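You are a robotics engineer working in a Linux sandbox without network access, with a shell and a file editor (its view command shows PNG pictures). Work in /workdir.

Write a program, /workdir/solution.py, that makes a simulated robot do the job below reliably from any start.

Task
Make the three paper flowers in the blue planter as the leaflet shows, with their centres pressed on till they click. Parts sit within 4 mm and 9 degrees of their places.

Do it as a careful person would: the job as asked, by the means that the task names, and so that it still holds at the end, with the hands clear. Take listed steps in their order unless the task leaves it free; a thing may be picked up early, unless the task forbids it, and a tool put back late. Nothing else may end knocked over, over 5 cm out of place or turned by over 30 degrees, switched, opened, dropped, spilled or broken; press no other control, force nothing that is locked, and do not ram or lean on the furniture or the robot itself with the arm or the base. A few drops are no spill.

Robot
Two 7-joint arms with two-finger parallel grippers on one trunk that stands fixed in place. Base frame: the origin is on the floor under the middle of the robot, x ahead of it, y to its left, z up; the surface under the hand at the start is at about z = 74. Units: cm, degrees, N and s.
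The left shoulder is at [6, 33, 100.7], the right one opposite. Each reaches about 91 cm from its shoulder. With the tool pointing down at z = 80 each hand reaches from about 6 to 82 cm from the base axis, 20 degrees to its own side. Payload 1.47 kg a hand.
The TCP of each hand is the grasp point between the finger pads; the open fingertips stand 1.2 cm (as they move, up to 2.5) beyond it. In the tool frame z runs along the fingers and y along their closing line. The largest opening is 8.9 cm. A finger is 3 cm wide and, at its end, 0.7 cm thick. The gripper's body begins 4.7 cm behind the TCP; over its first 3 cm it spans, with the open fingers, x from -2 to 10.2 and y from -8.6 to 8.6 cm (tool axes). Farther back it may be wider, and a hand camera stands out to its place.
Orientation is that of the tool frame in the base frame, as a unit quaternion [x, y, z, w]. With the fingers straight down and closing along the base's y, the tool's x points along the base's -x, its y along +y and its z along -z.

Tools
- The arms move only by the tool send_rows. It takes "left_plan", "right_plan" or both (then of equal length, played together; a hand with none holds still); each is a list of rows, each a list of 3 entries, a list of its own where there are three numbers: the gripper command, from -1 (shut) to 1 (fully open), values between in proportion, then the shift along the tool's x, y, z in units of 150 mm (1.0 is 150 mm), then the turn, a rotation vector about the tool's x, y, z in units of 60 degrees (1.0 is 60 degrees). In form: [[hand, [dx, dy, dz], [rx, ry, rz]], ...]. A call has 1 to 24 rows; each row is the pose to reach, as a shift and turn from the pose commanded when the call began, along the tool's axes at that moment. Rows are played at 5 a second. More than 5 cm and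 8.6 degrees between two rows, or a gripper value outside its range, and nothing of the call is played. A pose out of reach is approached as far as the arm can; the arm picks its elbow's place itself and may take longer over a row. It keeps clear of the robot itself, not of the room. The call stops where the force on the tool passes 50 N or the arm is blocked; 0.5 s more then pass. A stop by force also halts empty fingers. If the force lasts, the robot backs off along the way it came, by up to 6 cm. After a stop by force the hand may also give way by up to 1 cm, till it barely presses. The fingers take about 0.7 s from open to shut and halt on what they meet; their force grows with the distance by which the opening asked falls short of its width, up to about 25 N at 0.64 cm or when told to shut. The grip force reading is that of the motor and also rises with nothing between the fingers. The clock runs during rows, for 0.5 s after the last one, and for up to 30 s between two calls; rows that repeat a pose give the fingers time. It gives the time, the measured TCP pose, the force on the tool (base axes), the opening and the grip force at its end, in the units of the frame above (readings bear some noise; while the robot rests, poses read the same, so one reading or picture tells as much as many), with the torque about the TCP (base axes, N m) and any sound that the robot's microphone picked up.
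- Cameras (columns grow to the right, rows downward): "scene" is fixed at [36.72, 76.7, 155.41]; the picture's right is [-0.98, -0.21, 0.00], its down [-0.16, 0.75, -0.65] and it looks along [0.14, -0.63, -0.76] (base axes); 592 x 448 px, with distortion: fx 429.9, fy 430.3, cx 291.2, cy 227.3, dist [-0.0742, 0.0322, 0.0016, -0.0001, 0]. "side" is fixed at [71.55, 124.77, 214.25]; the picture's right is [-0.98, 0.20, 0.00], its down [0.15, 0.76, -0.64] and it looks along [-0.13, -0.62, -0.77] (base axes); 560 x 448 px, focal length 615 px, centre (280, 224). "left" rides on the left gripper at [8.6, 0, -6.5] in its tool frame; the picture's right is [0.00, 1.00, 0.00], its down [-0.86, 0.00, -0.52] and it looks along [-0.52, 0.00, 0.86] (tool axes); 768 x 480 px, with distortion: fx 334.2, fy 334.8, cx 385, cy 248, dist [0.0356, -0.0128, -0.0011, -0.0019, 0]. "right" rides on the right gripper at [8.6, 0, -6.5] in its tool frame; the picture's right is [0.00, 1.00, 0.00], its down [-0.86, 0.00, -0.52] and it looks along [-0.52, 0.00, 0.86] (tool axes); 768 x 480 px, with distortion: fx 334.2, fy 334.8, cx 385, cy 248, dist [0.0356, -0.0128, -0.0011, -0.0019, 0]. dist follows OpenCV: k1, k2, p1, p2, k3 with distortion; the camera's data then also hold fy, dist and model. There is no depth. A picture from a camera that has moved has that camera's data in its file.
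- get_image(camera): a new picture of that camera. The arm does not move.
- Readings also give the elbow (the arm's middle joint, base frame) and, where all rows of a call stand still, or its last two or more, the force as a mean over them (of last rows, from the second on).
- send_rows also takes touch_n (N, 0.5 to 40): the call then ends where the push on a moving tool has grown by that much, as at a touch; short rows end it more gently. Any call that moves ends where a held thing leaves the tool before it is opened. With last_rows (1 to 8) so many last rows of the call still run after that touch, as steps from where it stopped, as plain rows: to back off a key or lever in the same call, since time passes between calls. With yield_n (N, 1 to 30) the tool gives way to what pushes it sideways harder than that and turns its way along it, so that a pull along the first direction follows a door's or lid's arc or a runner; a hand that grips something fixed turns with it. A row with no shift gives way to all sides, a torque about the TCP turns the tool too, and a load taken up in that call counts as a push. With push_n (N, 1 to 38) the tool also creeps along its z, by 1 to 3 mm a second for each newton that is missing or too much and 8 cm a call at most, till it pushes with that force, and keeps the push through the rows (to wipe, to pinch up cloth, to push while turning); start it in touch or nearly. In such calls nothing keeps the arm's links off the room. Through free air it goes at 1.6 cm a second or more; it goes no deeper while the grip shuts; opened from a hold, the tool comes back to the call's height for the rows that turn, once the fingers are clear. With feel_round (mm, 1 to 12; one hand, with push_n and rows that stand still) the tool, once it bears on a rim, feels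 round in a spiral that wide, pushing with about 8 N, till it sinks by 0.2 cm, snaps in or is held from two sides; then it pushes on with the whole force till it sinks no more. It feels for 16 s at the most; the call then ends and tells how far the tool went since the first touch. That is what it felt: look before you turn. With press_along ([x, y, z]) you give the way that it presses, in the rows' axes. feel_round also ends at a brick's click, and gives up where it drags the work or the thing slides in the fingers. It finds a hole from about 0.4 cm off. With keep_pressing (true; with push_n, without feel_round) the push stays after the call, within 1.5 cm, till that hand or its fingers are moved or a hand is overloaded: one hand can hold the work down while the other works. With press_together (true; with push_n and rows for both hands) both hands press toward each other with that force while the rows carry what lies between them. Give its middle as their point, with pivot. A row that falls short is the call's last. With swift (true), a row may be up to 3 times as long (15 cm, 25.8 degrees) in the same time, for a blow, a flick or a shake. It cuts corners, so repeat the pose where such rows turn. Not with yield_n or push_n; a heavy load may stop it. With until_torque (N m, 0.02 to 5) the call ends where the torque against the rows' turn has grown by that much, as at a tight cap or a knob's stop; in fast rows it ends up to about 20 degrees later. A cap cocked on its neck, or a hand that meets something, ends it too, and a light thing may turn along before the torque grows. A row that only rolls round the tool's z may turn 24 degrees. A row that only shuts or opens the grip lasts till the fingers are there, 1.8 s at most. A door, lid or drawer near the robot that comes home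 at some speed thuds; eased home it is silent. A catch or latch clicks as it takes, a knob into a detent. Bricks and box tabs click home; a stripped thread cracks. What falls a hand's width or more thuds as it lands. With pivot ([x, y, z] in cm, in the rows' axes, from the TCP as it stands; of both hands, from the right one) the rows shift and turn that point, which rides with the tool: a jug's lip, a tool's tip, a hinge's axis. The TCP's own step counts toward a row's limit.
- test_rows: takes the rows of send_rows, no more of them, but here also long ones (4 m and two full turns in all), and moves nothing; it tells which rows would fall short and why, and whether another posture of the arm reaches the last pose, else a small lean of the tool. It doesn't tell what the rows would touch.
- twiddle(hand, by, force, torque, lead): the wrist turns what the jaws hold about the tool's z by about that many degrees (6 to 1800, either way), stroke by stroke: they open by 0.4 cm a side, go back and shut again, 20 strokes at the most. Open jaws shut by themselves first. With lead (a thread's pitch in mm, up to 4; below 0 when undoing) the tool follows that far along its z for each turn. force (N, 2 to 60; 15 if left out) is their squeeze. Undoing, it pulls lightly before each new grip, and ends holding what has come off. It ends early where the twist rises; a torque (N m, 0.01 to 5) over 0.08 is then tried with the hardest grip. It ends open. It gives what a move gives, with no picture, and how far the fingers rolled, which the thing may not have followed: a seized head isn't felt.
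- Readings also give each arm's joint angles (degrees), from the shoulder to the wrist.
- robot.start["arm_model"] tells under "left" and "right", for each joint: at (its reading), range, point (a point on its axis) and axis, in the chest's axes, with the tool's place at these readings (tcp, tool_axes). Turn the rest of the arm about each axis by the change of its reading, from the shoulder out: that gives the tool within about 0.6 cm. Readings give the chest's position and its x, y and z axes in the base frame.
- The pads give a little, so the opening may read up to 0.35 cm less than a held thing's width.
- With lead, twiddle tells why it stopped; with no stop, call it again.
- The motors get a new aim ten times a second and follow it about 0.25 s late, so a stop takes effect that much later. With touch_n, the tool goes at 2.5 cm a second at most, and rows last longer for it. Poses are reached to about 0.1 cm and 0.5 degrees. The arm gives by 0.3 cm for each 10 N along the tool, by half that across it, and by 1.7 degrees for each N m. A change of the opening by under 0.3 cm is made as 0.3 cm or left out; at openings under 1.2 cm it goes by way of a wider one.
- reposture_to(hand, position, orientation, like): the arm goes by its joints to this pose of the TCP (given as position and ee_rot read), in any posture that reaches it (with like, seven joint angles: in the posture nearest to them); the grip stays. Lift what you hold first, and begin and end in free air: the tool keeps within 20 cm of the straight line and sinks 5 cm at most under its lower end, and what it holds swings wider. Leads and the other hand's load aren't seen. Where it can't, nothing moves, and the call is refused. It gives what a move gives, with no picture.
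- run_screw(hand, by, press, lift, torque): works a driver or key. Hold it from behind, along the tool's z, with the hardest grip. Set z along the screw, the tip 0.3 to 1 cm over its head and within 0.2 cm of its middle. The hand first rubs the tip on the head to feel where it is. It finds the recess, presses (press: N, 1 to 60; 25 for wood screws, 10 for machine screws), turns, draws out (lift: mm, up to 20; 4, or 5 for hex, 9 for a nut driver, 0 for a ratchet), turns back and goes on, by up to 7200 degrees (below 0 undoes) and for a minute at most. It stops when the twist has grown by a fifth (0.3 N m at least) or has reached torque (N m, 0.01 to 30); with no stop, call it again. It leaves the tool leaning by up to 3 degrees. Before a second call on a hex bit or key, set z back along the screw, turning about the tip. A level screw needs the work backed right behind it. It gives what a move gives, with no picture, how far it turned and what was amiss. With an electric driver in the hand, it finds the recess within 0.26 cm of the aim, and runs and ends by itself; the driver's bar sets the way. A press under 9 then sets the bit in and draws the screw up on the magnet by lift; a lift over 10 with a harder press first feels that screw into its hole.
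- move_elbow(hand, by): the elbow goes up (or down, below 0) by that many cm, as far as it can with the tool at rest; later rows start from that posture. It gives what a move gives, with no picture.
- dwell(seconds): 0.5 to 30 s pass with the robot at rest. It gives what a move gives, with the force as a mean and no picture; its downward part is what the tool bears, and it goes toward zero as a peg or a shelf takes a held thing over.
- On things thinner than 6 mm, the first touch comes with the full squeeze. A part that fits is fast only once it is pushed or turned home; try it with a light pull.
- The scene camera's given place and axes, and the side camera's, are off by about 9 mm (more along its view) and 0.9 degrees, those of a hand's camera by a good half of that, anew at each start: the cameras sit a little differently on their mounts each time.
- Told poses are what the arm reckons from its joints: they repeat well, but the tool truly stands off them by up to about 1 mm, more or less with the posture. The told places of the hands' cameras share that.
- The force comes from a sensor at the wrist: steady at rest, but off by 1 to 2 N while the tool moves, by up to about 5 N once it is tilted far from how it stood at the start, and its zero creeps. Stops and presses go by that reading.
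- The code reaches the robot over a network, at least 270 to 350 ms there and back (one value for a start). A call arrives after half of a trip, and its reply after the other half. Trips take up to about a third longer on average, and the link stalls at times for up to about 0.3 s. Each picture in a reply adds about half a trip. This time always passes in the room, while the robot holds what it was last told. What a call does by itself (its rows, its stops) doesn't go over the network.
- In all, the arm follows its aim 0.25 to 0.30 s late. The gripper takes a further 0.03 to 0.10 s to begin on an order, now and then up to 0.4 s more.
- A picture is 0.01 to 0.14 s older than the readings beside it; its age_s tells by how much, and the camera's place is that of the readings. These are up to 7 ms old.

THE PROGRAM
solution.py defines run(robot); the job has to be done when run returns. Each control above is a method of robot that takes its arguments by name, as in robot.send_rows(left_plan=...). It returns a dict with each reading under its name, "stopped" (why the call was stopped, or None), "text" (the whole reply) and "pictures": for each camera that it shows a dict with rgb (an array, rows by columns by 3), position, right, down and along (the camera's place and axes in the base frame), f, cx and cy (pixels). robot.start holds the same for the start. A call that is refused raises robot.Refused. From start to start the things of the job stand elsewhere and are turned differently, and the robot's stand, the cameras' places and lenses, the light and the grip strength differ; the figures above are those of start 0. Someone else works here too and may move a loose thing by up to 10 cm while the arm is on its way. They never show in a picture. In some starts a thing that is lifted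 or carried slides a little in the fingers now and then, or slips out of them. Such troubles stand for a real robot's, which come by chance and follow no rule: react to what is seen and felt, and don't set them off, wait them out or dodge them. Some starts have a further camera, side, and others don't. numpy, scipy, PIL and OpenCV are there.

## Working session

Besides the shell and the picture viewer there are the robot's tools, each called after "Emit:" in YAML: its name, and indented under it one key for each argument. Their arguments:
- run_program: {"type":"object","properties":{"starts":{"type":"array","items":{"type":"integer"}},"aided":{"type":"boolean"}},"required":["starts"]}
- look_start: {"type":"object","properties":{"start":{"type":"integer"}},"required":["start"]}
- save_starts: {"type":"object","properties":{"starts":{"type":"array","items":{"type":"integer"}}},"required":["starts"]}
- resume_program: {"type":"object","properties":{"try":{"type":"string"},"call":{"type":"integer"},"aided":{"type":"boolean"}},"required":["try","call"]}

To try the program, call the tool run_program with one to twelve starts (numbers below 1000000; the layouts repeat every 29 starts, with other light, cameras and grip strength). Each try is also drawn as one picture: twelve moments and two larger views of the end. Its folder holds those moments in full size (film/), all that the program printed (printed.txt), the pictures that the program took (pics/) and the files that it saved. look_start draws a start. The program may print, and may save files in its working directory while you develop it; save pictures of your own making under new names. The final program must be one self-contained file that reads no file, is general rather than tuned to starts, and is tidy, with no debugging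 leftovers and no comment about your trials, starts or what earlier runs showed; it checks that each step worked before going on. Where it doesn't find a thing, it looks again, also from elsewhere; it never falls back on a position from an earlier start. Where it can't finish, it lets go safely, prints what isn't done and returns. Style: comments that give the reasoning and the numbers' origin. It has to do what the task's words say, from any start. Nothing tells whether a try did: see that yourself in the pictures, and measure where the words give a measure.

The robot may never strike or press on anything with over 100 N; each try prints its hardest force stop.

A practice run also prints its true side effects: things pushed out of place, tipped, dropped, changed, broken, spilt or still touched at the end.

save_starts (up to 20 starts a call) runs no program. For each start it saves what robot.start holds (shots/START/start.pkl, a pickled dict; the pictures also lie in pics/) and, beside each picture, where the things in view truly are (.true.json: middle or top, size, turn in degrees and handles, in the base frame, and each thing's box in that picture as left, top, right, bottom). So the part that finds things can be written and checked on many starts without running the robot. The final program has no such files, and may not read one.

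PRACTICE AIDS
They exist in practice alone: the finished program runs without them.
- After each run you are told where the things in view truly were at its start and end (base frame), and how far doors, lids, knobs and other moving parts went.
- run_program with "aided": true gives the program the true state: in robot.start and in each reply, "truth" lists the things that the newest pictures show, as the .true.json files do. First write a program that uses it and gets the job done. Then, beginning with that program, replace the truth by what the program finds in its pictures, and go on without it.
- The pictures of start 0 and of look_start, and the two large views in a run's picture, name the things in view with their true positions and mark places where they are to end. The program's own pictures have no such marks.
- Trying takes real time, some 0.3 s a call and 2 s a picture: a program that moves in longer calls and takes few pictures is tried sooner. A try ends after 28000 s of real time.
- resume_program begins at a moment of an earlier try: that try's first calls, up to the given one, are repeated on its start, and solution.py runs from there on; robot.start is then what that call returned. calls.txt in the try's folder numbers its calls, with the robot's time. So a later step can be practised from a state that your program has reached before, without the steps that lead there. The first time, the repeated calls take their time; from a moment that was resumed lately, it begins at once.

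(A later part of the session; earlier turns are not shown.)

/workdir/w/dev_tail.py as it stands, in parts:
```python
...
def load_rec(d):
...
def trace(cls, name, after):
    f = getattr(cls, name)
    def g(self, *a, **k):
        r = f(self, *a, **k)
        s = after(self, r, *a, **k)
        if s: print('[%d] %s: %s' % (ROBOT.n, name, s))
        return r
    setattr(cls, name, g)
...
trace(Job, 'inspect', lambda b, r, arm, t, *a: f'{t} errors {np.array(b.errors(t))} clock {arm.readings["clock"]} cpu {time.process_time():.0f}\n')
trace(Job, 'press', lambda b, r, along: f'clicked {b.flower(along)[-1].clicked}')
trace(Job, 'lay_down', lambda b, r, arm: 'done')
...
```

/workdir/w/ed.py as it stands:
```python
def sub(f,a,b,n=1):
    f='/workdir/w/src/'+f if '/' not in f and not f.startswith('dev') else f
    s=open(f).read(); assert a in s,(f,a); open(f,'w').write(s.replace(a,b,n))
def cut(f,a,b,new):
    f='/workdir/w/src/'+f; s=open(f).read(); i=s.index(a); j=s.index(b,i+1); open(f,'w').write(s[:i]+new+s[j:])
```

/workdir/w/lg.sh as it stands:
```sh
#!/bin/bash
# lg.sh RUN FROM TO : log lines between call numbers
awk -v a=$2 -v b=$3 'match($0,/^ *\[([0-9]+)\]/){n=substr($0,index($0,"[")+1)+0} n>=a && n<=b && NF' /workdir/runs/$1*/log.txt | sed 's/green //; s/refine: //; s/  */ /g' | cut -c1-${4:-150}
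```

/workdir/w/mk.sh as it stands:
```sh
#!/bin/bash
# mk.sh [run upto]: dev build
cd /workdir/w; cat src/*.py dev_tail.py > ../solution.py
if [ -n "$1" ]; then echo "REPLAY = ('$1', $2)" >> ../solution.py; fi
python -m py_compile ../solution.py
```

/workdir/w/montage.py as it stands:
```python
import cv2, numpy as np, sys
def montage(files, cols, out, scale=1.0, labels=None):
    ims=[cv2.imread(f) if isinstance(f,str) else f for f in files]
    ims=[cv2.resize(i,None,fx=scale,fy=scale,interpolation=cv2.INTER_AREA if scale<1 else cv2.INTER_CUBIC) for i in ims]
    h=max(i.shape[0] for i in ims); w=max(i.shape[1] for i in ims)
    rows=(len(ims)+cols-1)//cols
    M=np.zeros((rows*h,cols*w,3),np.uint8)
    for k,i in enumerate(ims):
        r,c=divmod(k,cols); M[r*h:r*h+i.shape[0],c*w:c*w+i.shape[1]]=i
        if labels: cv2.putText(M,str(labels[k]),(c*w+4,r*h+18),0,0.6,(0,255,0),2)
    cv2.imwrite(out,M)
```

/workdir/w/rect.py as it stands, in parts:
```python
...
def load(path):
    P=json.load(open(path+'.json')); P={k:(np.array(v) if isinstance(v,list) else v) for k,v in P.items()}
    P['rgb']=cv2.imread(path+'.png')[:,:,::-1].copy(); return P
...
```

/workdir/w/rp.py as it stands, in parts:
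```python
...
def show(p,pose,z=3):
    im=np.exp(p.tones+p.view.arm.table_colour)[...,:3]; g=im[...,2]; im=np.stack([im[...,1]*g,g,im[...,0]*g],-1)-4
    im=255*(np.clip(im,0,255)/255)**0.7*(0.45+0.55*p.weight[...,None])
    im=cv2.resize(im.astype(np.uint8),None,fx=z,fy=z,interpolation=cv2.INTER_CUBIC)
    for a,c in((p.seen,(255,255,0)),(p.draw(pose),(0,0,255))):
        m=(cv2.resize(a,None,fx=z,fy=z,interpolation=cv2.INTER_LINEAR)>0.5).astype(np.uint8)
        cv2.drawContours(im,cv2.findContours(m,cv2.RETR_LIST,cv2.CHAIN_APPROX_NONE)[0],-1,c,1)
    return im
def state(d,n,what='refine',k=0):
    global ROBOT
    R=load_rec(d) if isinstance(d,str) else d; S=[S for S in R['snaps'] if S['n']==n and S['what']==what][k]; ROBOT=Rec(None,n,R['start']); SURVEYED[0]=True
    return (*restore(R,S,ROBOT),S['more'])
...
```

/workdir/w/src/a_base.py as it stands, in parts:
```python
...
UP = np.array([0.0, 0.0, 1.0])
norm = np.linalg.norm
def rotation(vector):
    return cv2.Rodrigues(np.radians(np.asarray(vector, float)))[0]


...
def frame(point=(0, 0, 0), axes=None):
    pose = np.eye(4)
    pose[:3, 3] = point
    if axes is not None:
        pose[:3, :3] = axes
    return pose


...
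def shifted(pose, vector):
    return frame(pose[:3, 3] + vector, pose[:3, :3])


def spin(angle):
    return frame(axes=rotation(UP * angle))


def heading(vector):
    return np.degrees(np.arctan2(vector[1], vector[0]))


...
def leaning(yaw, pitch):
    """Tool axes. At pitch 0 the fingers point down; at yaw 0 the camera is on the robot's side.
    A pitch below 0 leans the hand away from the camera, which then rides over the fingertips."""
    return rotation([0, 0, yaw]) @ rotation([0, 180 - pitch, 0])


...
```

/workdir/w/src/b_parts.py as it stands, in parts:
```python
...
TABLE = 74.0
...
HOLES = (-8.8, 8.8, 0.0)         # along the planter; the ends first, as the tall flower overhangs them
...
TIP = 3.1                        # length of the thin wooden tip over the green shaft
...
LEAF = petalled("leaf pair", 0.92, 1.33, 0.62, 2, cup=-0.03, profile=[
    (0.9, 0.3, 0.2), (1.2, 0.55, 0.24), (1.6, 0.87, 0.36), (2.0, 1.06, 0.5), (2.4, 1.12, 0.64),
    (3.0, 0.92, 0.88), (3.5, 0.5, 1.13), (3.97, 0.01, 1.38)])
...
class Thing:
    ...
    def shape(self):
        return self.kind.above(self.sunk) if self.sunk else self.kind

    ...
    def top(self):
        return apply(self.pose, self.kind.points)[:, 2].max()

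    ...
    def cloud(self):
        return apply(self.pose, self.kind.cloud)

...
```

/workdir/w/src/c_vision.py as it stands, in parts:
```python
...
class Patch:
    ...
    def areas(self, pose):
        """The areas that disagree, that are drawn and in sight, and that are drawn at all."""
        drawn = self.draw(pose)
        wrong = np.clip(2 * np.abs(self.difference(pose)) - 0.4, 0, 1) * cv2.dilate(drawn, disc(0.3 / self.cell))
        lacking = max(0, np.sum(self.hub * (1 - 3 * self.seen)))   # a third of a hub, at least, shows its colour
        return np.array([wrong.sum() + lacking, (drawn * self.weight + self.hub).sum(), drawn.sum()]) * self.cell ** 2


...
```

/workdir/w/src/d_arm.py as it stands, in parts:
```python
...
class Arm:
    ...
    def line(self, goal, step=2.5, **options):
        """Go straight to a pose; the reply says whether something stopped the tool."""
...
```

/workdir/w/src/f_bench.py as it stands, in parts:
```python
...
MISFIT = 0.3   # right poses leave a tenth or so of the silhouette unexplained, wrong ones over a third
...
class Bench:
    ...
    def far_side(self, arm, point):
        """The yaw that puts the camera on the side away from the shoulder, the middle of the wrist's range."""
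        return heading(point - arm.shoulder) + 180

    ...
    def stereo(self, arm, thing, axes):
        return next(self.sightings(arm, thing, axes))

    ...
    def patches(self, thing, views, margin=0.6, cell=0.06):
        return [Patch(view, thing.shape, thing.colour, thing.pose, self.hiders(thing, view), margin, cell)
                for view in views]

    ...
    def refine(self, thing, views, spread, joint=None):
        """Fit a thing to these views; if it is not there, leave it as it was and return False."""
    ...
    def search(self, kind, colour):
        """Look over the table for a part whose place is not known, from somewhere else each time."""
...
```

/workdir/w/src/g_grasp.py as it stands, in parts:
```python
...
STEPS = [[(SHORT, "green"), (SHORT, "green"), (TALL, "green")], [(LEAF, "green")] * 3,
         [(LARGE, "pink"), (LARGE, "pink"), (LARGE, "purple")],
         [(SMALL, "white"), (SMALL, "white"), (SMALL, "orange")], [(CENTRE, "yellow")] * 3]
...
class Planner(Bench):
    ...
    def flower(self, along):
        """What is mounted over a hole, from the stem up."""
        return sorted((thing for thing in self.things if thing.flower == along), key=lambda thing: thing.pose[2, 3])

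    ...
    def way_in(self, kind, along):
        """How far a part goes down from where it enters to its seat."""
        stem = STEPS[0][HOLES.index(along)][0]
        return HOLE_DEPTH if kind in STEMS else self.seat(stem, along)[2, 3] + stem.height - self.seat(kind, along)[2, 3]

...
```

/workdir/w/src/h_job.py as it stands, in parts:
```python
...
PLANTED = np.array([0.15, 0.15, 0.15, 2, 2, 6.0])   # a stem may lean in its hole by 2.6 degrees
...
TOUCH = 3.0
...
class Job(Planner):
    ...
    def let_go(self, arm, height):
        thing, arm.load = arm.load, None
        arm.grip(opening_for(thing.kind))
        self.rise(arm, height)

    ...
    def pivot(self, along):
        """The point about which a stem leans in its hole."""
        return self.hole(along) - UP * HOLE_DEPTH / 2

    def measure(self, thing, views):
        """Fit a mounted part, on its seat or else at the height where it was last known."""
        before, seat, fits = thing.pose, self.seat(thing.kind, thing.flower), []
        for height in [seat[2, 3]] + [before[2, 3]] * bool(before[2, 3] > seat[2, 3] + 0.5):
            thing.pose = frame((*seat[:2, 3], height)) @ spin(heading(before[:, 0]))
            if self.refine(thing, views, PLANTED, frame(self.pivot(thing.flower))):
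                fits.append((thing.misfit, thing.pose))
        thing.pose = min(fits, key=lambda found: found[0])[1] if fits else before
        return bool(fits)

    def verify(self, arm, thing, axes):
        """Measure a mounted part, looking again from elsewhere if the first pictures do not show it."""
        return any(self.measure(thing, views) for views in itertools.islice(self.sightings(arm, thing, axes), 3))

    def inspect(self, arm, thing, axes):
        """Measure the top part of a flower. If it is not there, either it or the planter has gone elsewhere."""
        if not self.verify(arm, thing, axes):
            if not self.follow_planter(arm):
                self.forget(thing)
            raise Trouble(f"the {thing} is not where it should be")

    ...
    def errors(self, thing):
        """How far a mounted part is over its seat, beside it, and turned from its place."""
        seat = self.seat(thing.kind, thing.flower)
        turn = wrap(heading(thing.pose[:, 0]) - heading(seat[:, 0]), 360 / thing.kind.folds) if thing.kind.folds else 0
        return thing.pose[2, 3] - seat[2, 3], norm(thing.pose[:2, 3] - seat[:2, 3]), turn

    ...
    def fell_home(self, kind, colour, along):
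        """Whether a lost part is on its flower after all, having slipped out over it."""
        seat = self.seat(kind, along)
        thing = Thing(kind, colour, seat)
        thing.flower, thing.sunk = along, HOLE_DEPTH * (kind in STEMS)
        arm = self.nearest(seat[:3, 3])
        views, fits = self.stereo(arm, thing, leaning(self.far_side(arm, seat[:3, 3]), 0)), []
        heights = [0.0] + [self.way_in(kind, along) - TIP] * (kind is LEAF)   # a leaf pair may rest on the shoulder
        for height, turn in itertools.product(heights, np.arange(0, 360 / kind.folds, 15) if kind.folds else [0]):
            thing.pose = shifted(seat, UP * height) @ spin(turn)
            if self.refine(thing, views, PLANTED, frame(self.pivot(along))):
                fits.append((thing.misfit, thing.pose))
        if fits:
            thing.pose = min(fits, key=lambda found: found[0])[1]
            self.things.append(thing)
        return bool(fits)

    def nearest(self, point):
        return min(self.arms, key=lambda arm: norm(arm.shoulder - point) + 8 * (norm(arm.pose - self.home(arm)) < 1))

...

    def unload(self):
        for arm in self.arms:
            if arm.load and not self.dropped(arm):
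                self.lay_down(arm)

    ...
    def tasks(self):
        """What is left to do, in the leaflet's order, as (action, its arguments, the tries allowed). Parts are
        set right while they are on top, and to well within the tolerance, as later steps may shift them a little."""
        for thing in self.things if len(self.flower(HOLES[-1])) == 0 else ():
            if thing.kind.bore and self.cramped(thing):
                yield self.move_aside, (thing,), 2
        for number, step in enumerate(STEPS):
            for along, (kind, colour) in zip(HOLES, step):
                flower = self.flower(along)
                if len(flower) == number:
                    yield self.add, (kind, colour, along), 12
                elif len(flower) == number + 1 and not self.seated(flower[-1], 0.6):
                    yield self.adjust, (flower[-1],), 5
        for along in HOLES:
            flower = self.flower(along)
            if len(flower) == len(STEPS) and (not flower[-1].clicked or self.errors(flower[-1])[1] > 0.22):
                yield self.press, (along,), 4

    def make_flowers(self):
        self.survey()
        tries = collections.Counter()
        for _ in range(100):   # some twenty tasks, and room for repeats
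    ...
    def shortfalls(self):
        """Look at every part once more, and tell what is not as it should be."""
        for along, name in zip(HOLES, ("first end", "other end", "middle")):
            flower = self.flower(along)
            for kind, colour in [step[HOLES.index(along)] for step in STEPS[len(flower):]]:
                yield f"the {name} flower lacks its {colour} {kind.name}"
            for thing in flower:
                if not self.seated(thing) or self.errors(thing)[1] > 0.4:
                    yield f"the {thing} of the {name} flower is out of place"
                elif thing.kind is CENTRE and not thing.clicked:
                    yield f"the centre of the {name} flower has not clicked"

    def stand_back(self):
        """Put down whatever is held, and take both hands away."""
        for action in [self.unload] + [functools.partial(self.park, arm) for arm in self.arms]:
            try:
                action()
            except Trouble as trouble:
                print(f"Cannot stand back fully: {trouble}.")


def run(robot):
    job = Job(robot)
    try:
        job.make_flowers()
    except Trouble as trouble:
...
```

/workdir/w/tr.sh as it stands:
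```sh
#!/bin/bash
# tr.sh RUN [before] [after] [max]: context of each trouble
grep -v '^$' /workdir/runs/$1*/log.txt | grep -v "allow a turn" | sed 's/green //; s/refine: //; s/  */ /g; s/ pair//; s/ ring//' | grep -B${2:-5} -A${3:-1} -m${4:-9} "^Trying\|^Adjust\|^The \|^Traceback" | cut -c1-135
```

```bash
cd /workdir/w; cat > noise.py <<'E'
exec(open('rp.py').read())
import sys
for run in ('029_start4','029_start8'):
    R=load_rec(run); cmd={}; last={}; P=[]
    for i,(name,kw,r) in enumerate(R['log'],1):
        if name=='reposture_to':
            h=kw['hand']; cmd[h]=frame(kw['position'],Rotation.from_quat(kw['orientation']).as_matrix()); last[h]=np.array(r[h+'_position'])-cmd[h][:3,3]
        elif name=='send_rows':
            h='left' if 'left_plan' in kw else 'right'
            if r['stopped'] or 'push_n' in kw or h not in cmd: cmd.pop(h,None); continue
            row=kw[h+'_plan'][-1]; d=np.array(row[1])*15
            cmd[h]=cmd[h]@frame(d,rotation(np.array(row[2])*60)); e=np.array(r[h+'_position'])-cmd[h][:3,3]
            P.append((i,norm(d),*last[h],*e,len(kw[h+'_plan']))); last[h]=e
    P=np.array(P); P=P[np.abs(P[:,2:8]).max(1)<0.5]
    for lo,hi in ((0,0.01),(0.01,0.4),(0.4,1.6),(1.6,4),(4,30)):
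        Q=P[(P[:,1]>=lo)&(P[:,1]<hi)]
        if len(Q)>2: print(run,lo,hi,len(Q),'sd e',Q[:,5:8].std(0).round(3),'mean',Q[:,5:8].mean(0).round(3),'sd diff',(Q[:,5:8]-Q[:,2:5]).std(0).round(3))
    print(P[(P[:,0]>245)&(P[:,0]<256)].round(2))
E
python noise.py
```

```text
029_start4 0 0.01 38 sd e [0.03 0.03 0.05] mean [ 0.02 -0.01  0.04] sd diff [0.03 0.03 0.04]
029_start4 0.01 0.4 13 sd e [0.04 0.04 0.03] mean [ 0.01 -0.    0.01] sd diff [0.04 0.05 0.05]
029_start4 0.4 1.6 68 sd e [0.04 0.03 0.04] mean [ 0.02 -0.    0.02] sd diff [0.04 0.05 0.06]
029_start4 1.6 4 98 sd e [0.03 0.03 0.04] mean [ 0.01 -0.    0.01] sd diff [0.04 0.04 0.05]
029_start4 4 30 95 sd e [0.04 0.05 0.05] mean [0.01 0.01 0.01] sd diff [0.05 0.05 0.07]
[[246.     3.    -0.05   0.04   0.04  -0.04   0.04   0.03   2.  ]
 [248.    12.12  -0.     0.02   0.12   0.02   0.06  -0.02   5.  ]
 [250.     1.55   0.02   0.06  -0.02   0.01  -0.02  -0.03   4.  ]
 [252.     0.05   0.01  -0.02  -0.03  -0.04   0.02   0.01   1.  ]
 [253.     1.34  -0.04   0.02   0.01  -0.04   0.04   0.03  14.  ]
 [254.     2.11  -0.04   0.04   0.03   0.04   0.01   0.02   8.  ]]
029_start8 0 0.01 31 sd e [0.03 0.04 0.05] mean [-0.01  0.01  0.02] sd diff [0.02 0.02 0.03]
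029_start8 0.01 0.4 14 sd e [0.03 0.04 0.03] mean [ 0.01 -0.    0.01] sd diff [0.05 0.04 0.03]
029_start8 0.4 1.6 55 sd e [0.03 0.04 0.05] mean [0.   0.   0.01] sd diff [0.04 0.04 0.06]
029_start8 1.6 4 69 sd e [0.04 0.03 0.04] mean [-0.01  0.01  0.01] sd diff [0.04 0.05 0.05]
029_start8 4 30 97 sd e [0.04 0.04 0.04] mean [-0.01  0.01  0.  ] sd diff [0.05 0.06 0.05]
[[246.     1.68   0.02   0.03   0.02   0.01   0.04   0.     4.  ]
 [248.     0.06   0.01   0.04   0.     0.     0.07   0.02   1.  ]
 [249.     1.36   0.     0.07   0.02  -0.02   0.04   0.05  14.  ]
 [250.     2.13  -0.02   0.04   0.05  -0.03   0.02   0.05   8.  ]
 [251.     1.3   -0.03   0.02   0.05  -0.04   0.04  -0.    13.  ]
 [252.     3.7   -0.04   0.04  -0.    -0.01   0.06   0.05  13.  ]]
```

```bash
cd /workdir/w; cat > pecks.py <<'E'
import re,glob,sys,collections
S=collections.defaultdict(list)
for pat in sys.argv[1:]:
  for f in sorted(glob.glob(f'/workdir/runs/{pat}*/log.txt')):
    run=[]
    for l in open(f):
        m=re.search(r'slide: gone (\S+)/(\S+)',l)
        if m:
            g,d=map(float,m.groups()); k='stem' if d==3.5 else 'leaf' if d>8 else 'large' if d>3 else 'small' if d>1.5 else 'centre'
            run.append(g)
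            if g>{'leaf':3.8,'centre':0.3}.get(k,0.7): S[k].append(str(len(run))+('e' if k=='leaf' and len(run)>1 and run[0]<2 else '')); run=[]
for k,v in S.items(): print(k,' '.join(v))
E
python pecks.py 028 029
```

```text
stem 1 1 1 1 1 1 1 1 1 1 1 1 1 1 1 1 1 1 1 1 1 1 1 1 1 1 1 1 1 1 1 1 1 1 1 1 1 1 1 2 1 1 1
leaf 1 3 1 3 1 1 1 1 1 1 1 2 3 1 1 1 1 2 1 1 1 2 1 5 1 1 17 4 1 1 1 2 1 6 1 1 1 5 3 1 1 2
large 1 1 1 1 1 1 1 1 1 1 1 1 1 1 1 1 1 1 1 1 1 1 1 1 1 1 1 1 1 1
small 1 1 1 1 1 1 1 1 1 1 1 1 1 1 1 1 1 1 1 1 1 1 1 1 1 1 1 1 1 1
centre 1 1 1 1 1 1 1 1 1 1 1 1 1 1 1 1 1 1 1 1 1 1 1 1 1
```

```bash
cd /workdir/w; python - <<'E'
from ed import *
sub('h_job.py','''    def unload(self):''','''    def review(self, along):
        """Measure all that shows of a flower once more, as later steps may have shifted its parts."""
        *lower, top = self.flower(along)
        arm = self.nearest(top.middle)
        axes = leaning(self.far_side(arm, top.middle), 0)
        self.inspect(arm, top, axes)
        views = self.stereo(arm, lower[1], axes)
        for thing in lower[1:]:
            self.measure(thing, views)

    def unload(self):''')
sub('h_job.py','''                yield self.press, (along,), 4
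''','''                yield self.press, (along,), 4
        for along in HOLES:
            if len(self.flower(along)) == len(STEPS):
                yield self.review, (along,), 1
''')
sub('h_job.py','"""Look at every part once more, and tell what is not as it should be."""','"""What is not as it should be, by the newest measurement of each part."""')
cut('h_job.py',"    def stand_back(","\n\ndef run",'''    def stand_back(self):
        """Put down whatever is held, on the spot if there is no way elsewhere, and take both hands away."""
        def lower(arm):
            if arm.load:
                arm.line(shifted(arm.pose, UP * (TABLE - arm.load.cloud[:, 2].min())), 0.3, touch_n=TOUCH)
                self.let_go(arm, 7)

        for action in [self.unload] + [functools.partial(step, arm) for step in (lower, self.park) for arm in self.arms]:
            try:
                action()
            except Trouble as trouble:
                print(f"Cannot stand back fully: {trouble}.")
''')
sub('dev_tail.py',"trace(Job, 'press',","trace(Job, 'review', lambda b, r, along: str([np.round(b.errors(t), 1).tolist() for t in b.flower(along)]))\ntrace(Job, 'press',")
E
./mk.sh
```

```text
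(no output)
```

Emit:
run_program:
  starts: [2,12,13,14,15,16]
  aided: true

```text
start 2: the program ran to its end; ended at 1608 s after 889 calls; force stops 0; side effects: none; picture: runs/031_start2/film.png
truly, at the start (base frame, cm): flower planter middle [55.8, 11.6, 76.3], turned -86.0 degrees; short stem middle [54.9, 33.5, 81.6], turned 90.0 degrees; leaf pair middle [62.8, -25.5, 75.5], turned -54.0 degrees; large petal ring middle [42.7, 34.2, 74.7], turned 140.0 degrees; small petal ring middle [70.4, -10.3, 75.4], turned 161.0 degrees; tall stem middle [76.1, 33.5, 83.6], turned 90.0 degrees; leaf pair middle [68.1, -35.4, 74.7], turned -121.0 degrees; large petal ring middle [76.1, 44.5, 75.5], turned 90.0 degrees; small petal ring middle [57.0, -10.2, 75.4], turned -129.0 degrees; short stem middle [65.5, 33.5, 81.6], turned 90.0 degrees; leaf pair middle [77.9, -28.0, 75.2], turned -77.0 degrees; large petal ring middle [52.5, 46.8, 75.6], turned 137.0 degrees; small petal ring middle [78.9, -14.4, 75.4], turned -129.0 degrees; flower centre middle [62.5, -2.0, 75.2], turned 35.0 degrees; flower centre middle [63.6, 10.7, 74.8], turned -32.0 degrees; flower centre middle [70.6, 25.1, 74.8], turned -130.0 degrees
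truly, at the end (base frame, cm): flower planter middle [55.8, 11.6, 76.3], turned -86.0 degrees; short stem middle [55.3, 20.4, 82.0], turned 21.0 degrees; leaf pair middle [55.3, 20.3, 81.2], turned -52.0 degrees; large petal ring middle [55.3, 20.4, 86.4], turned 48.0 degrees; small petal ring middle [55.3, 20.4, 87.5], turned -147.0 degrees; tall stem middle [55.8, 11.6, 84.0], turned 68.0 degrees; leaf pair middle [56.4, 2.8, 81.2], turned -51.0 degrees; large petal ring middle [55.8, 11.6, 90.4], turned 48.0 degrees; small petal ring middle [55.8, 11.6, 91.5], turned -146.0 degrees; short stem middle [56.4, 2.8, 82.0], turned 5.0 degrees; leaf pair middle [55.8, 11.6, 81.2], turned 133.0 degrees; large petal ring middle [56.3, 2.9, 86.4], turned 49.0 degrees; small petal ring middle [56.3, 2.9, 87.5], turned -27.0 degrees; flower centre middle [55.3, 20.4, 88.9], turned -31.0 degrees; flower centre middle [56.4, 2.8, 88.9], turned -14.0 degrees; flower centre middle [55.8, 11.6, 92.9], turned -110.0 degrees
Aside yellow centre [62.52 -2.2  75.12]
Aside yellow centre [63.66 10.66 74.72]
Adjusting green leaf pair [0.01 0.08 7.87]
Adjusting green leaf pair [-0.06  0.06  8.7 ]
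Done: the three flowers are made.
calls 888 cpu 130

start 12: the program ran to its end; ended at 1348 s after 768 calls; force stops 0; side effects: none; picture: runs/031_start12/film.png
truly, at the start (base frame, cm): flower planter middle [58.5, -7.0, 76.3], turned -90.0 degrees; short stem middle [54.9, 13.5, 81.6], turned 90.0 degrees; leaf pair middle [69.2, -53.2, 74.7], turned 96.0 degrees; large petal ring middle [43.2, 23.2, 74.7], turned 38.0 degrees; small petal ring middle [62.0, -33.7, 75.4], turned -31.0 degrees; tall stem middle [76.1, 13.5, 83.6], turned 90.0 degrees; leaf pair middle [60.9, -51.2, 74.7], turned 140.0 degrees; large petal ring middle [76.1, 24.5, 75.5], turned 90.0 degrees; small petal ring middle [47.5, -34.5, 74.6], turned 98.0 degrees; short stem middle [65.5, 13.5, 81.6], turned 90.0 degrees; leaf pair middle [71.2, -42.2, 75.5], turned -89.0 degrees; large petal ring middle [65.5, 24.5, 75.5], turned 90.0 degrees; small petal ring middle [80.3, -32.8, 75.4], turned -91.0 degrees; flower centre middle [53.3, -14.9, 74.8], turned -1.0 degrees; flower centre middle [66.3, -15.6, 74.8], turned 20.0 degrees; flower centre middle [70.3, -3.3, 74.8], turned 37.0 degrees
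truly, at the end (base frame, cm): flower planter middle [58.5, -7.0, 76.3], turned -90.0 degrees; short stem middle [58.5, 1.8, 82.0], turned 58.0 degrees; leaf pair middle [58.6, -15.8, 81.2], turned 126.0 degrees; large petal ring middle [58.5, 1.8, 86.4], turned 45.0 degrees; small petal ring middle [58.5, 1.9, 87.5], turned 90.0 degrees; tall stem middle [58.5, -7.0, 84.0], turned 78.0 degrees; leaf pair middle [58.5, 1.8, 81.2], turned 126.0 degrees; large petal ring middle [58.5, -7.0, 90.4], turned 45.0 degrees; small petal ring middle [58.5, -7.0, 91.5], turned 150.0 degrees; short stem middle [58.5, -15.8, 82.0], turned 59.0 degrees; leaf pair middle [58.5, -7.0, 81.2], turned -54.0 degrees; large petal ring middle [58.5, -15.7, 86.4], turned 136.0 degrees; small petal ring middle [58.6, -15.7, 87.5], turned -30.0 degrees; flower centre middle [58.5, 1.8, 88.9], turned 40.0 degrees; flower centre middle [58.5, -15.8, 88.9], turned -31.0 degrees; flower centre middle [58.5, -7.0, 92.9], turned -48.0 degrees
Aside yellow centre [ 53.48 -14.77  74.86]
Not done: the white small ring of the first end flower is out of place.
calls 768 cpu 99

start 13: the program ran to its end; ended at 1439 s after 778 calls; force stops 0; side effects: none; picture: runs/031_start13/film.png
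truly, at the start (base frame, cm): flower planter middle [60.6, 3.6, 76.3], turned -75.0 degrees; short stem middle [54.9, 23.5, 81.6], turned 90.0 degrees; leaf pair middle [52.9, -36.4, 75.5], turned -89.0 degrees; large petal ring middle [52.9, 31.5, 75.5], turned 116.0 degrees; small petal ring middle [68.0, -24.8, 75.4], turned -51.0 degrees; tall stem middle [76.1, 23.5, 83.6], turned 90.0 degrees; leaf pair middle [91.7, -25.6, 74.7], turned -171.0 degrees; large petal ring middle [76.1, 34.5, 75.5], turned 90.0 degrees; small petal ring middle [49.7, -27.3, 75.1], turned -141.0 degrees; short stem middle [65.5, 23.5, 81.6], turned 90.0 degrees; leaf pair middle [73.7, -41.7, 74.7], turned -136.0 degrees; large petal ring middle [65.5, 34.5, 75.5], turned 90.0 degrees; small petal ring middle [75.5, -25.5, 75.4], turned 90.0 degrees; flower centre middle [58.2, -15.5, 75.6], turned -124.0 degrees; flower centre middle [65.0, -13.1, 75.6], turned 44.0 degrees; flower centre middle [73.7, -4.9, 74.8], turned -141.0 degrees
truly, at the end (base frame, cm): flower planter middle [60.6, 3.6, 76.3], turned -75.0 degrees; short stem middle [58.3, 12.1, 82.0], turned 95.0 degrees; leaf pair middle [58.3, 12.1, 81.2], turned -40.0 degrees; large petal ring middle [58.3, 12.1, 86.4], turned 60.0 degrees; small petal ring middle [58.3, 12.1, 87.5], turned -135.0 degrees; tall stem middle [60.6, 3.7, 84.0], turned 76.0 degrees; leaf pair middle [60.5, 3.7, 81.2], turned 140.0 degrees; large petal ring middle [60.6, 3.7, 90.4], turned 59.0 degrees; small petal ring middle [60.6, 3.7, 91.5], turned 165.0 degrees; short stem middle [62.8, -4.9, 82.0], turned 82.0 degrees; leaf pair middle [62.8, -4.9, 81.2], turned -40.0 degrees; large petal ring middle [62.9, -4.9, 86.4],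 turned 14.0 degrees; small petal ring middle [62.8, -4.8, 87.5], turned 165.0 degrees; flower centre middle [58.3, 12.1, 88.9], turned 173.0 degrees; flower centre middle [62.8, -4.9, 88.9], turned 49.0 degrees; flower centre middle [60.6, 3.7, 92.9], turned 171.0 degrees
Trying again: the fingers did not get hold of the orange small ring.
Done: the three flowers are made.
calls 777 cpu 115

start 14: the program ran to its end; ended at 1329 s after 765 calls; force stops 0; side effects: none; picture: runs/031_start14/film.png
truly, at the start (base frame, cm): flower planter middle [58.5, 13.0, 76.3], turned -90.0 degrees; short stem middle [54.9, 33.5, 81.6], turned 90.0 degrees; leaf pair middle [84.1, -15.5, 74.7], turned 47.0 degrees; large petal ring middle [41.4, 35.0, 74.7], turned -7.0 degrees; small petal ring middle [65.5, -15.5, 75.4], turned 90.0 degrees; tall stem middle [76.1, 33.5, 83.6], turned 90.0 degrees; leaf pair middle [65.7, -32.8, 74.7], turned 106.0 degrees; large petal ring middle [76.1, 44.5, 75.5], turned 90.0 degrees; small petal ring middle [56.6, -19.3, 75.4], turned 4.0 degrees; short stem middle [65.5, 33.5, 81.6], turned 90.0 degrees; leaf pair middle [45.2, -21.6, 74.7], turned -95.0 degrees; large petal ring middle [65.5, 44.5, 75.5], turned 90.0 degrees; small petal ring middle [75.5, -15.5, 75.4], turned 90.0 degrees; flower centre middle [55.5, -7.0, 75.6], turned 90.0 degrees; flower centre middle [51.5, -4.6, 75.6], turned -133.0 degrees; flower centre middle [72.2, 12.1, 74.8], turned -39.0 degrees
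truly, at the end (base frame, cm): flower planter middle [58.5, 13.0, 76.3], turned -90.0 degrees; short stem middle [58.5, 21.8, 82.0], turned 20.0 degrees; leaf pair middle [58.5, 13.0, 81.2], turned 125.0 degrees; large petal ring middle [58.5, 21.8, 86.4], turned -90.0 degrees; small petal ring middle [58.5, 21.8, 87.5], turned 90.0 degrees; tall stem middle [58.5, 13.0, 84.0], turned 81.0 degrees; leaf pair middle [58.6, 4.1, 81.2], turned -54.0 degrees; large petal ring middle [58.5, 12.9, 90.4], turned 90.0 degrees; small petal ring middle [58.5, 13.0, 91.5], turned 31.0 degrees; short stem middle [58.5, 4.2, 82.0], turned 73.0 degrees; leaf pair middle [58.5, 21.8, 81.2], turned -56.0 degrees; large petal ring middle [58.6, 4.2, 86.4], turned 45.0 degrees; small petal ring middle [58.5, 4.2, 87.5], turned -151.0 degrees; flower centre middle [58.5, 4.2, 88.9], turned 104.0 degrees; flower centre middle [58.5, 21.8, 88.9], turned -175.0 degrees; flower centre middle [58.5, 13.0, 92.9], turned 2.0 degrees
Trying again: the left arm was stopped: stopped (left hand): the held thing
The orange small ring slipped from the fingers.
Done: the three flowers are made.
calls 764 cpu 114

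start 15: the program ran to its end; ended at 1486 s after 815 calls; force stops 0; side effects: none; picture: runs/031_start15/film.png
truly, at the start (base frame, cm): flower planter middle [57.2, -1.5, 76.3], turned -85.0 degrees; short stem middle [54.9, 18.5, 81.6], turned 90.0 degrees; leaf pair middle [49.5, -39.7, 74.8], turned -88.0 degrees; large petal ring middle [43.0, 20.7, 74.7], turned 46.0 degrees; small petal ring middle [65.5, -30.5, 75.4], turned 90.0 degrees; tall stem middle [76.1, 18.5, 83.6], turned 90.0 degrees; leaf pair middle [58.3, -38.4, 75.5], turned 76.0 degrees; large petal ring middle [76.1, 29.5, 75.5], turned 90.0 degrees; small petal ring middle [42.9, -30.0, 74.6], turned 179.0 degrees; short stem middle [65.5, 18.5, 81.6], turned 90.0 degrees; leaf pair middle [80.3, -39.6, 75.5], turned -162.0 degrees; large petal ring middle [65.5, 29.5, 75.5], turned 90.0 degrees; small petal ring middle [75.5, -28.0, 75.5], turned -83.0 degrees; flower centre middle [51.7, -22.1, 75.6], turned 126.0 degrees; flower centre middle [67.6, -4.8, 74.8], turned 71.0 degrees; flower centre middle [76.2, -4.6, 74.8], turned -159.0 degrees
truly, at the end (base frame, cm): flower planter middle [57.2, -1.5, 76.3], turned -85.0 degrees; short stem middle [56.4, 7.2, 82.0], turned 65.0 degrees; leaf pair middle [56.4, 7.3, 81.2], turned -49.0 degrees; large petal ring middle [56.5, 7.2, 86.4], turned 5.0 degrees; small petal ring middle [56.5, 7.2, 87.5], turned 154.0 degrees; tall stem middle [57.2, -1.6, 84.0], turned 68.0 degrees; leaf pair middle [58.0, -10.3, 81.2], turned 131.0 degrees; large petal ring middle [57.2, -1.6, 90.4], turned 49.0 degrees; small petal ring middle [57.2, -1.5, 91.5], turned -144.0 degrees; short stem middle [58.0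, -10.3, 82.0], turned 85.0 degrees; leaf pair middle [57.2, -1.5, 81.2], turned -49.0 degrees; large petal ring middle [58.0, -10.3, 86.4], turned 7.0 degrees; small petal ring middle [58.0, -10.3, 87.5], turned -85.0 degrees; flower centre middle [56.4, 7.2, 88.9], turned 60.0 degrees; flower centre middle [58.0, -10.3, 88.9], turned 89.0 degrees; flower centre middle [57.2, -1.6, 92.9], turned -131.0 degrees
Trying again: the right arm was stopped: stopped (right hand): the held thi
The white small ring slipped from the fingers.
Done: the three flowers are made.
calls 814 cpu 134

start 16: the program ran to its end; ended at 1352 s after 766 calls; force stops 0; side effects: none; picture: runs/031_start16/film.png
truly, at the start (base frame, cm): flower planter middle [52.3, 2.8, 76.3], turned -89.0 degrees; short stem middle [49.4, 21.4, 81.6], turned 91.0 degrees; leaf pair middle [40.3, -36.7, 74.7], turned -138.0 degrees; large petal ring middle [49.1, 32.4, 75.5], turned 91.0 degrees; small petal ring middle [57.6, -20.7, 75.4], turned -158.0 degrees; tall stem middle [70.6, 21.8, 83.6], turned 91.0 degrees; leaf pair middle [57.7, -44.8, 74.7], turned -105.0 degrees; large petal ring middle [70.3, 32.8, 75.5], turned 91.0 degrees; small petal ring middle [38.8, -24.3, 74.6], turned -124.0 degrees; short stem middle [60.0, 21.6, 81.6], turned 91.0 degrees; leaf pair middle [81.8, -30.2, 74.7], turned -46.0 degrees; large petal ring middle [59.7, 32.6, 75.5], turned 91.0 degrees; small petal ring middle [70.5, -25.5, 75.4], turned 90.0 degrees; flower centre middle [54.3, -13.3, 75.6], turned -75.0 degrees; flower centre middle [59.6, -5.1, 74.8], turned 61.0 degrees; flower centre middle [72.5, 9.0, 74.8], turned -73.0 degrees
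truly, at the end (base frame, cm): flower planter middle [52.3, 2.8, 76.3], turned -89.0 degrees; short stem middle [52.4, -6.0, 82.0], turned 99.0 degrees; leaf pair middle [52.5, -6.0, 81.2], turned -54.0 degrees; large petal ring middle [52.5, -5.9, 86.4], turned 45.0 degrees; small petal ring middle [52.5, -5.9, 87.5], turned -149.0 degrees; tall stem middle [52.3, 2.8, 84.0], turned 59.0 degrees; leaf pair middle [52.2, 11.7, 81.2], turned -57.0 degrees; large petal ring middle [52.2, 2.9, 90.4], turned 46.0 degrees; small petal ring middle [52.3, 2.8, 91.5], turned -88.0 degrees; short stem middle [52.2, 11.6, 82.0], turned 105.0 degrees; leaf pair middle [32.7, 13.6, 74.7], turned -27.0 degrees; large petal ring middle [52.2, 11.6, 86.4], turned 90.0 degrees; small petal ring middle [52.2, 11.6, 87.5], turned 31.0 degrees; flower centre middle [52.2, 11.6, 88.9], turned 163.0 degrees; flower centre middle [52.4, -6.0, 88.9], turned 59.0 degrees; flower centre middle [52.3, 2.8, 92.9], turned -63.0 degrees

Trying again: no way to take hold of the green leaf pair on its flower.
Adjusting green leaf pair [ -2.     0.32 -66.53]
Trying again: no way to take hold of the green leaf pair on its flower.
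Adjusting green leaf pair [ -2.     0.32 -66.53]
Trying again: no way to take hold of the green leaf pair on its flower.
Not done: the green leaf pair of the middle flower is out of place.
calls 765 cpu 126
```

```bash
cd /workdir/w; python score.py 031; grep "review" /workdir/runs/031*/log.txt | sed 's/.*review: //' ; ./tr.sh 031_start16 16 2 1
```

```text
031_start12 fail  leaf 0.10/1 large 0.10/1 small 0.14/0 flower 0.00 | calls 768 F 3 retry 0 slip 0 leant 0 adj 0 pecks 30 lay 1
031_start13 DONE  leaf 0.14/0 large 0.10/1 small 0.13/0 flower 0.10 | calls 777 F 4 retry 1 slip 0 leant 0 adj 0 pecks 21 lay 2
031_start14 DONE  leaf 0.14/1 large 0.10/0 small 0.00/1 flower 0.00 | calls 764 F 9 retry 1 slip 1 leant 0 adj 0 pecks 15 lay 1
031_start15 DONE  leaf 0.05/1 large 0.10/2 small 0.09/1 flower 0.10 | calls 814 F 5 retry 1 slip 1 leant 0 adj 0 pecks 16 lay 3
031_start16 fail  leaf 19.55/27 large 0.14/1 small 0.11/1 flower 0.05 | calls 765 F 3 retry 6 slip 1 leant 0 adj 5 pecks 14 lay 2
031_start2 DONE  leaf 0.14/4 large 0.14/1 small 0.14/1 flower 0.12 | calls 888 F 4 retry 0 slip 0 leant 0 adj 2 pecks 29 lay 3
[[0.0, 0.1, 0.0], [0.0, 0.1, -0.1], [0.0, 0.1, -0.4], [0.9, 1.0, -0.3], [-0.1, 0.0, 0.0]]
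[[0.0, 0.1, 0.0], [0.0, 0.1, 0.0], [0.1, 0.0, 1.1], [0.1, 0.0, 0.0], [-0.1, 0.0, 0.0]]
[[0.1, 0.1, 0.0], [-0.1, 0.0, 0.6], [0.1, 0.1, -0.7], [0.2, 0.1, -0.2], [-0.0, 0.1, 0.0]]
[[0.2, 0.1, 0.0], [0.1, 0.2, 0.6], [0.1, 0.3, -0.7], [0.3, 0.3, 0.9], [-0.1, 0.2, 0.0]]
[[0.1, 0.2, 0.0], [-0.0, 0.3, 0.8], [-0.0, 0.3, -0.4], [0.1, 0.2, -0.2], [-0.1, 0.2, 0.0]]
[[0.1, 0.2, 0.0], [-0.1, 0.1, 0.5], [-0.0, 0.2, -0.6], [0.1, 0.2, -0.1], [0.0, 0.2, 0.0]]
[[0.1, 0.1, 0.0], [0.0, 0.1, -1.0], [0.0, 0.1, -0.3], [0.1, 0.1, -0.0], [-0.1, 0.1, 0.0]]
[[0.1, 0.1, 0.0], [0.0, 0.0, 0.3], [0.1, 0.1, 0.1], [0.1, 0.1, -0.8], [-0.1, 0.1, 0.0]]
[[0.1, 0.2, 0.0], [-0.1, 0.1, 0.4], [0.0, 0.0, -0.2], [0.1, 0.1, 0.3], [0.0, 0.1, 0.0]]
[[0.1, 0.1, 0.0], [-0.1, 0.1, 1.0], [-0.0, 0.1, -0.2], [0.0, 0.1, -1.1], [-0.2, 0.1, 0.0]]
[[0.1, 0.1, 0.0], [-0.1, 0.1, 0.7], [0.0, 0.1, 2.0], [0.2, 0.2, -0.2], [-0.2, 0.1, 0.0]]
[[0.1, 0.1, 0.0], [-0.2, 0.1, 0.6], [-0.1, 0.0, -0.9], [0.0, 0.1, 1.2], [-0.0, 0.1, 0.0]]
[[0.1, 0.0, 0.0], [0.0, 0.2, -0.0], [0.0, 0.1, -0.8], [0.3, 0.3, -0.7], [-0.1, 0.2, 0.0]]
[[0.1, 0.2, 0.0], [0.0, 0.1, -1.8], [0.1, 0.2, -1.1], [0.2, 0.2, 1.0], [-0.1, 0.2, 0.0]]
[[0.1, 0.1, 0.0], [-2.0, 0.3, -66.5], [0.0, 0.2, 0.6], [0.1, 0.2, 0.7], [0.0, 0.2, 0.0]]
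[[0.1, 0.1, 0.0], [-0.1, 0.1, -0.2], [0.0, 0.1, -0.5], [0.3, 0.2, -0.7], [-0.2, 0.1, 0.0]]
[[0.1, 0.1, 0.0], [0.0, 0.1, 0.5], [0.0, 0.0, 0.7], [0.3, 0.2, -1.0], [-0.1, 0.1, 0.0]]
[[0.1, 0.1, 0.0], [-0.0, 0.1, 4.1], [0.0, 0.0, -0.6], [0.1, 0.0, -0.2], [0.0, 0.0, 0.0]]
[278] 1v leaf [ 81.79 -30.24 77.14] y128 t0 mf 0.00 | err [ 0.09 -0.04 0.14] yaw 1 tilt 1
[278] check_hold: waist [-1.18 0.01 2.01] lean -25.3 roll 0.0 gap 1.66
[289] 2v leaf [34.85 15.96 73.99] y-173 t0 mf 0.00 | err [-0.05 0.06 -0.01] yaw 0 tilt 0
[289] make_out: True leaf [34.85 15.96 73.99] y-173 t0 mf 0.00 | err [-0.05 0.06 -0.01] yaw 0 tilt 0
[289] lay_down: done
[289] choose: leaf [35. 16.] cost 6.9 right (210, -38) True
[294] 2v tall stem [52.17 2.89 75.26] y-29 t0 mf 0.00 | err [-0.14 0.13 0.06] yaw 0 tilt 0
[294] inspect: tall stem errors [0.06 0.1 0. ] clock 554.2 cpu 63
[294] find_way_in: entry [52.15 2.97 92.8 ] less hole [-0.12 0.03] axis [-0. 0. 1.]
[301] 2v leaf [34.85 15.96 73.95] y-173 t1 mf 0.00 | err [-0.05 0.07 -0.05] yaw 0 tilt 0
[301] choose: leaf [35. 16.] cost 6.9 right (210, -38) True
[303] 1v leaf [34.87 15.93 73.96] y-173 t0 mf 0.00 | err [-0.03 0.03 -0.04] yaw 0 tilt 0
[307] take: gap 1.66 above plan 0.07 F [ 0.1 -0.1 2.5]
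[309] 1v leaf [34.9 15.93 76.92] y-171 t0 mf 0.00 | err [0.01 0.13 0.02] yaw 2 tilt 0
[309] check_hold: waist [-1.08 0.02 2.22] lean -38.6 roll 0.1 gap 1.66
 [310] STOP send_rows stopped in row 9 (right hand): the held thing left the tool; the commanded pose is now the measured one
Trying again: the right arm was stopped: stopped in row 9 (right hand): the held thing left the tool; the commanded pose is now the mea
The leaf slipped from the fingers.
[314] 2v FAILED leaf [52.26 2.94 80.45] y126 t0 mf 1.00 | err [ 0.06 -8.76 -0.05] yaw 2 tilt 0
```

```bash
cd /workdir/w; ./lg.sh 031_start16 314 335 130 | head -40; python - <<'E'
exec(open('rp.py').read())
R=load_rec('031_start16')
S=[S for S in R['snaps'] if S['n']==314 and S['what']=='refine']
import re
L=[l for l in open('/workdir/runs/031_start16/log.txt') if l.startswith('[314] refine')]
k=int(np.argmin([float(re.search(r'mf (\S+)',l).group(1)) for l in L]))
job,t,v,m=state(R,314,'refine',k); job.refine(t,v,m['spread'],m['joint'])
P=job.patches(t,v); print([p.areas(t.pose) for p in P])
ims=[show(p,t.pose,3) for p in P]; H=max(i.shape[0] for i in ims)
cv2.imwrite('a.png',np.hstack([np.pad(i,((0,H-i.shape[0]),(0,0),(0,0))) for i in ims]))
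E
```

```text
[314] 2v FAILED leaf pair [52.26 2.94 80.45] y126 t0 mf 1.00 | err [ 0.06 -8.76 -0.05] yaw 2 tilt 0
[314] 2v FAILED leaf pair [52.26 2.94 80.45] y141 t0 mf 1.00 | err [ 0.06 -8.76 -0.05] yaw 17 tilt 0
[314] 2v FAILED leaf pair [52.26 2.94 80.45] y156 t0 mf 1.00 | err [ 0.06 -8.76 -0.05] yaw 32 tilt 0
[314] 2v FAILED leaf pair [52.26 2.94 80.45] y171 t0 mf 0.76 | err [ 0.06 -8.76 -0.05] yaw 47 tilt 0
[314] 2v FAILED leaf pair [52.26 2.94 80.45] y-174 t0 mf 0.57 | err [ 0.06 -8.76 -0.05] yaw 62 tilt 0
[314] 2v FAILED leaf pair [52.26 2.94 80.45] y-159 t0 mf 0.58 | err [ 0.06 -8.76 -0.05] yaw 77 tilt 0
[314] 2v leaf pair [52.04 3.17 78.45] y-121 t74 mf 0.26 | err [ 0.44 -8.83 -2.56] yaw -65 tilt 0
[314] 2v FAILED leaf pair [52.26 2.94 80.45] y-129 t0 mf 0.67 | err [ 0.06 -8.76 -0.05] yaw -73 tilt 0
[314] 2v FAILED leaf pair [52.26 2.94 80.45] y-114 t0 mf 1.00 | err [ 0.06 -8.76 -0.05] yaw -58 tilt 0
[314] 2v FAILED leaf pair [52.26 2.94 80.45] y-99 t0 mf 1.00 | err [ 0.06 -8.76 -0.05] yaw -43 tilt 0
[314] 2v FAILED leaf pair [52.26 2.94 80.45] y-84 t0 mf 1.00 | err [ 0.06 -8.76 -0.05] yaw -28 tilt 0
[314] 2v FAILED leaf pair [52.26 2.94 80.45] y-69 t0 mf 1.00 | err [ 0.06 -8.76 -0.05] yaw -13 tilt 0
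[314] 2v FAILED leaf pair [52.26 2.94 89.7 ] y126 t0 mf 0.86 | err [ 0.06 -8.76 9.2 ] yaw 2 tilt 0
[314] 2v FAILED leaf pair [52.26 2.94 89.7 ] y141 t0 mf 0.86 | err [ 0.06 -8.76 9.2 ] yaw 17 tilt 0
[314] 2v FAILED leaf pair [52.26 2.94 89.7 ] y156 t0 mf 0.86 | err [ 0.06 -8.76 9.2 ] yaw 32 tilt 0
[314] 2v FAILED leaf pair [52.26 2.94 89.7 ] y171 t0 mf 0.93 | err [ 0.06 -8.76 9.2 ] yaw 47 tilt 0
[314] 2v FAILED leaf pair [52.26 2.94 89.7 ] y-174 t0 mf 0.93 | err [ 0.06 -8.76 9.2 ] yaw 62 tilt 0
[314] 2v FAILED leaf pair [52.26 2.94 89.7 ] y-159 t0 mf 0.91 | err [ 0.06 -8.76 9.2 ] yaw 77 tilt 0
[314] 2v FAILED leaf pair [52.26 2.94 89.7 ] y-144 t0 mf 0.88 | err [ 0.06 -8.76 9.2 ] yaw -88 tilt 0
[314] 2v FAILED leaf pair [52.26 2.94 89.7 ] y-129 t0 mf 0.87 | err [ 0.06 -8.76 9.2 ] yaw -73 tilt 0
[314] 2v FAILED leaf pair [52.26 2.94 89.7 ] y-114 t0 mf 0.88 | err [ 0.06 -8.76 9.2 ] yaw -58 tilt 0
[314] 2v FAILED leaf pair [52.26 2.94 89.7 ] y-99 t0 mf 0.86 | err [ 0.06 -8.76 9.2 ] yaw -43 tilt 0
[314] 2v FAILED leaf pair [52.26 2.94 89.7 ] y-84 t0 mf 0.88 | err [ 0.06 -8.76 9.2 ] yaw -28 tilt 0
[314] 2v FAILED leaf pair [52.26 2.94 89.7 ] y-69 t0 mf 0.86 | err [ 0.06 -8.76 9.2 ] yaw -13 tilt 0
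[314] fell_home: True
Adjusting leaf pair [ -2. 0.32 -66.53]
Trying again: no way to take hold of the leaf pair on its flower.
Adjusting leaf pair [ -2. 0.32 -66.53]
Trying again: no way to take hold of the leaf pair on its flower.
Adjusting leaf pair [ -2. 0.32 -66.53]
Trying again: no way to take hold of the leaf pair on its flower.
Adjusting leaf pair [ -2. 0.32 -66.53]
Trying again: no way to take hold of the leaf pair on its flower.
Adjusting leaf pair [ -2. 0.32 -66.53]
Trying again: no way to take hold of the leaf pair on its flower.
[314] choose: pink large ring [49. 32.] cost 2.8 right (255, -38) True
[318] 2v short stem [52.41 -5.87 75.28] y11 t0 mf 0.00 | err [-0.01 0.13 0.08] yaw 0 tilt 0
[318] find_way_in: entry [52.38 -5.86 88.8 ] less hole [-0.01 -0.01] axis [-0. 0. 1.]
[326] 2v pink large ring [49.12 32.4 74.81] y1 t0 mf 0.00 | err [-0.07 0.11 0.06] yaw 0 tilt 0
[326] choose: pink large ring [49. 32.] cost 2.5 right (240, -25) True
[314] refine: 2v green leaf pair   [52.04  3.17 78.45] y-121 t74 mf 0.26 | err [ 0.44 -8.83 -2.56] yaw -65 tilt 0
[array([0.19, 1.  , 3.54], dtype=float32), array([0.18, 0.56, 5.7 ], dtype=float32)]
```

```bash
cd /workdir/w; python - <<'E'
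from ed import *
cut('h_job.py',"    def measure(","    def verify(",'''    def measure(self, thing, views, turns=(0,), heights=()):
        """Fit a mounted part, trying these turns on its seat, at these heights over it and where it was last known.
        A fit counts only if a part on a stem can be so: nearly level, over the hole, and not below its seat."""
        before, seat, fits = thing.pose, self.seat(thing.kind, thing.flower), []
        heights = [0] + [height for height in (*heights, self.errors(thing)[0]) if height > 0.5]
        for height, turn in itertools.product(heights, turns):
            thing.pose = frame(seat[:3, 3] + UP * height) @ spin(heading(before[:, 0]) + turn)
            if self.refine(thing, views, PLANTED, frame(self.pivot(thing.flower))):
                over, beside, _ = self.errors(thing)
                fits += [(thing.misfit, thing.pose)] * bool(thing.tilt < 15 and over > -0.6 and beside < 0.9)
        thing.misfit, thing.pose = min(fits, key=lambda found: found[0], default=(1.0, before))
        return bool(fits)

''')
cut('h_job.py',"        views, fits = self.stereo(arm, thing, leaning(self.far_side","    def nearest(",'''        views = self.stereo(arm, thing, leaning(self.far_side(arm, seat[:3, 3]), 0))
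        shoulder = [self.way_in(kind, along) - TIP] * (kind is LEAF)   # a leaf pair may rest on the top of the shaft
        self.measure(thing, views, range(0, 360 // kind.folds, 15) if kind.folds else [0], shoulder)
        self.things += [thing] * bool(thing.misfit < MISFIT / 2)
        return thing in self.things

''')
cut('h_job.py',"        *lower, top = self.flower(along)","    def unload(",'''        _, leaves, *rings, centre = self.flower(along)
        arm = self.nearest(centre.middle)
        axes = leaning(self.far_side(arm, centre.middle), 0)
        views = self.stereo(arm, centre, axes)
        for ring in rings:
            self.measure(ring, views)
        if not self.measure(centre, views):
            self.inspect(arm, centre, axes)
        self.measure(leaves, self.stereo(arm, leaves, axes))

''')
sub('h_job.py','''        seat = self.seat(kind, along)
        thing = Thing(kind, colour, seat)
        thing.flower, thing.sunk''','''        seat = self.seat(kind, along)
        thing = Thing(kind, colour, seat)
        thing.flower, thing.sunk''')
E
grep -n "Trying" -B8 /workdir/runs/031_start13/log.txt | sed 's/  */ /g' | cut -c1-140 | tail -9; ./lg.sh 031_start12 215 420 100 | grep "slide" | awk '{print $1,$4}' | tr '\n' ' '
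```

```text
233-[493] slide: gone 1.94/1.95 F [ 0. -0.5 0.2]
234-[499] refine: 2v white small ring [62.7 -4.86 86.9 ] y105 t0 mf 0.02 | err [-0.1 -0.06 0.05] yaw -0 tilt 0
235-[499] inspect: white small ring errors [0.05 0.08 0.03] clock 932.4 cpu 77
236-
237-[499] choose: orange small ring [ 50. -27.] cost 12.4 right (345, -8) False
238-[505] refine: 2v orange small ring [ 49.86 -27.3 74.56] y39 t29 mf 0.04 | err [-0.15 -0.01 0.03] yaw 0 tilt 28
239-[505] choose: orange small ring [ 50. -27.] cost 12.4 right (345, -8) False
240-[507] refine: 1v orange small ring [ 49.88 -27.33 74.55] y39 t28 mf 0.05 | err [-0.12 -0.03 0.02] yaw 0 tilt 28
241:Trying again: the fingers did not get hold of the orange small ring.
[215] 3.19/8.35 [218] 3.19/8.35 [221] 3.21/8.35 [224] 3.21/8.35 [227] 3.20/8.35 [230] 3.22/8.35 [233] 3.24/8.35 [236] 3.21/8.35 [239] 3.23/8.35 [242] 3.23/8.35 [245] 3.23/8.35 [248] 3.25/8.35 [251] 3.25/8.35 [254] 3.26/8.35 [257] 3.26/8.35 [274] 8.35/8.35 [311] 8.38/8.35 [348] 12.31/12.35 [384] 3.02/3.10 [418] 3.10/3.10 
```

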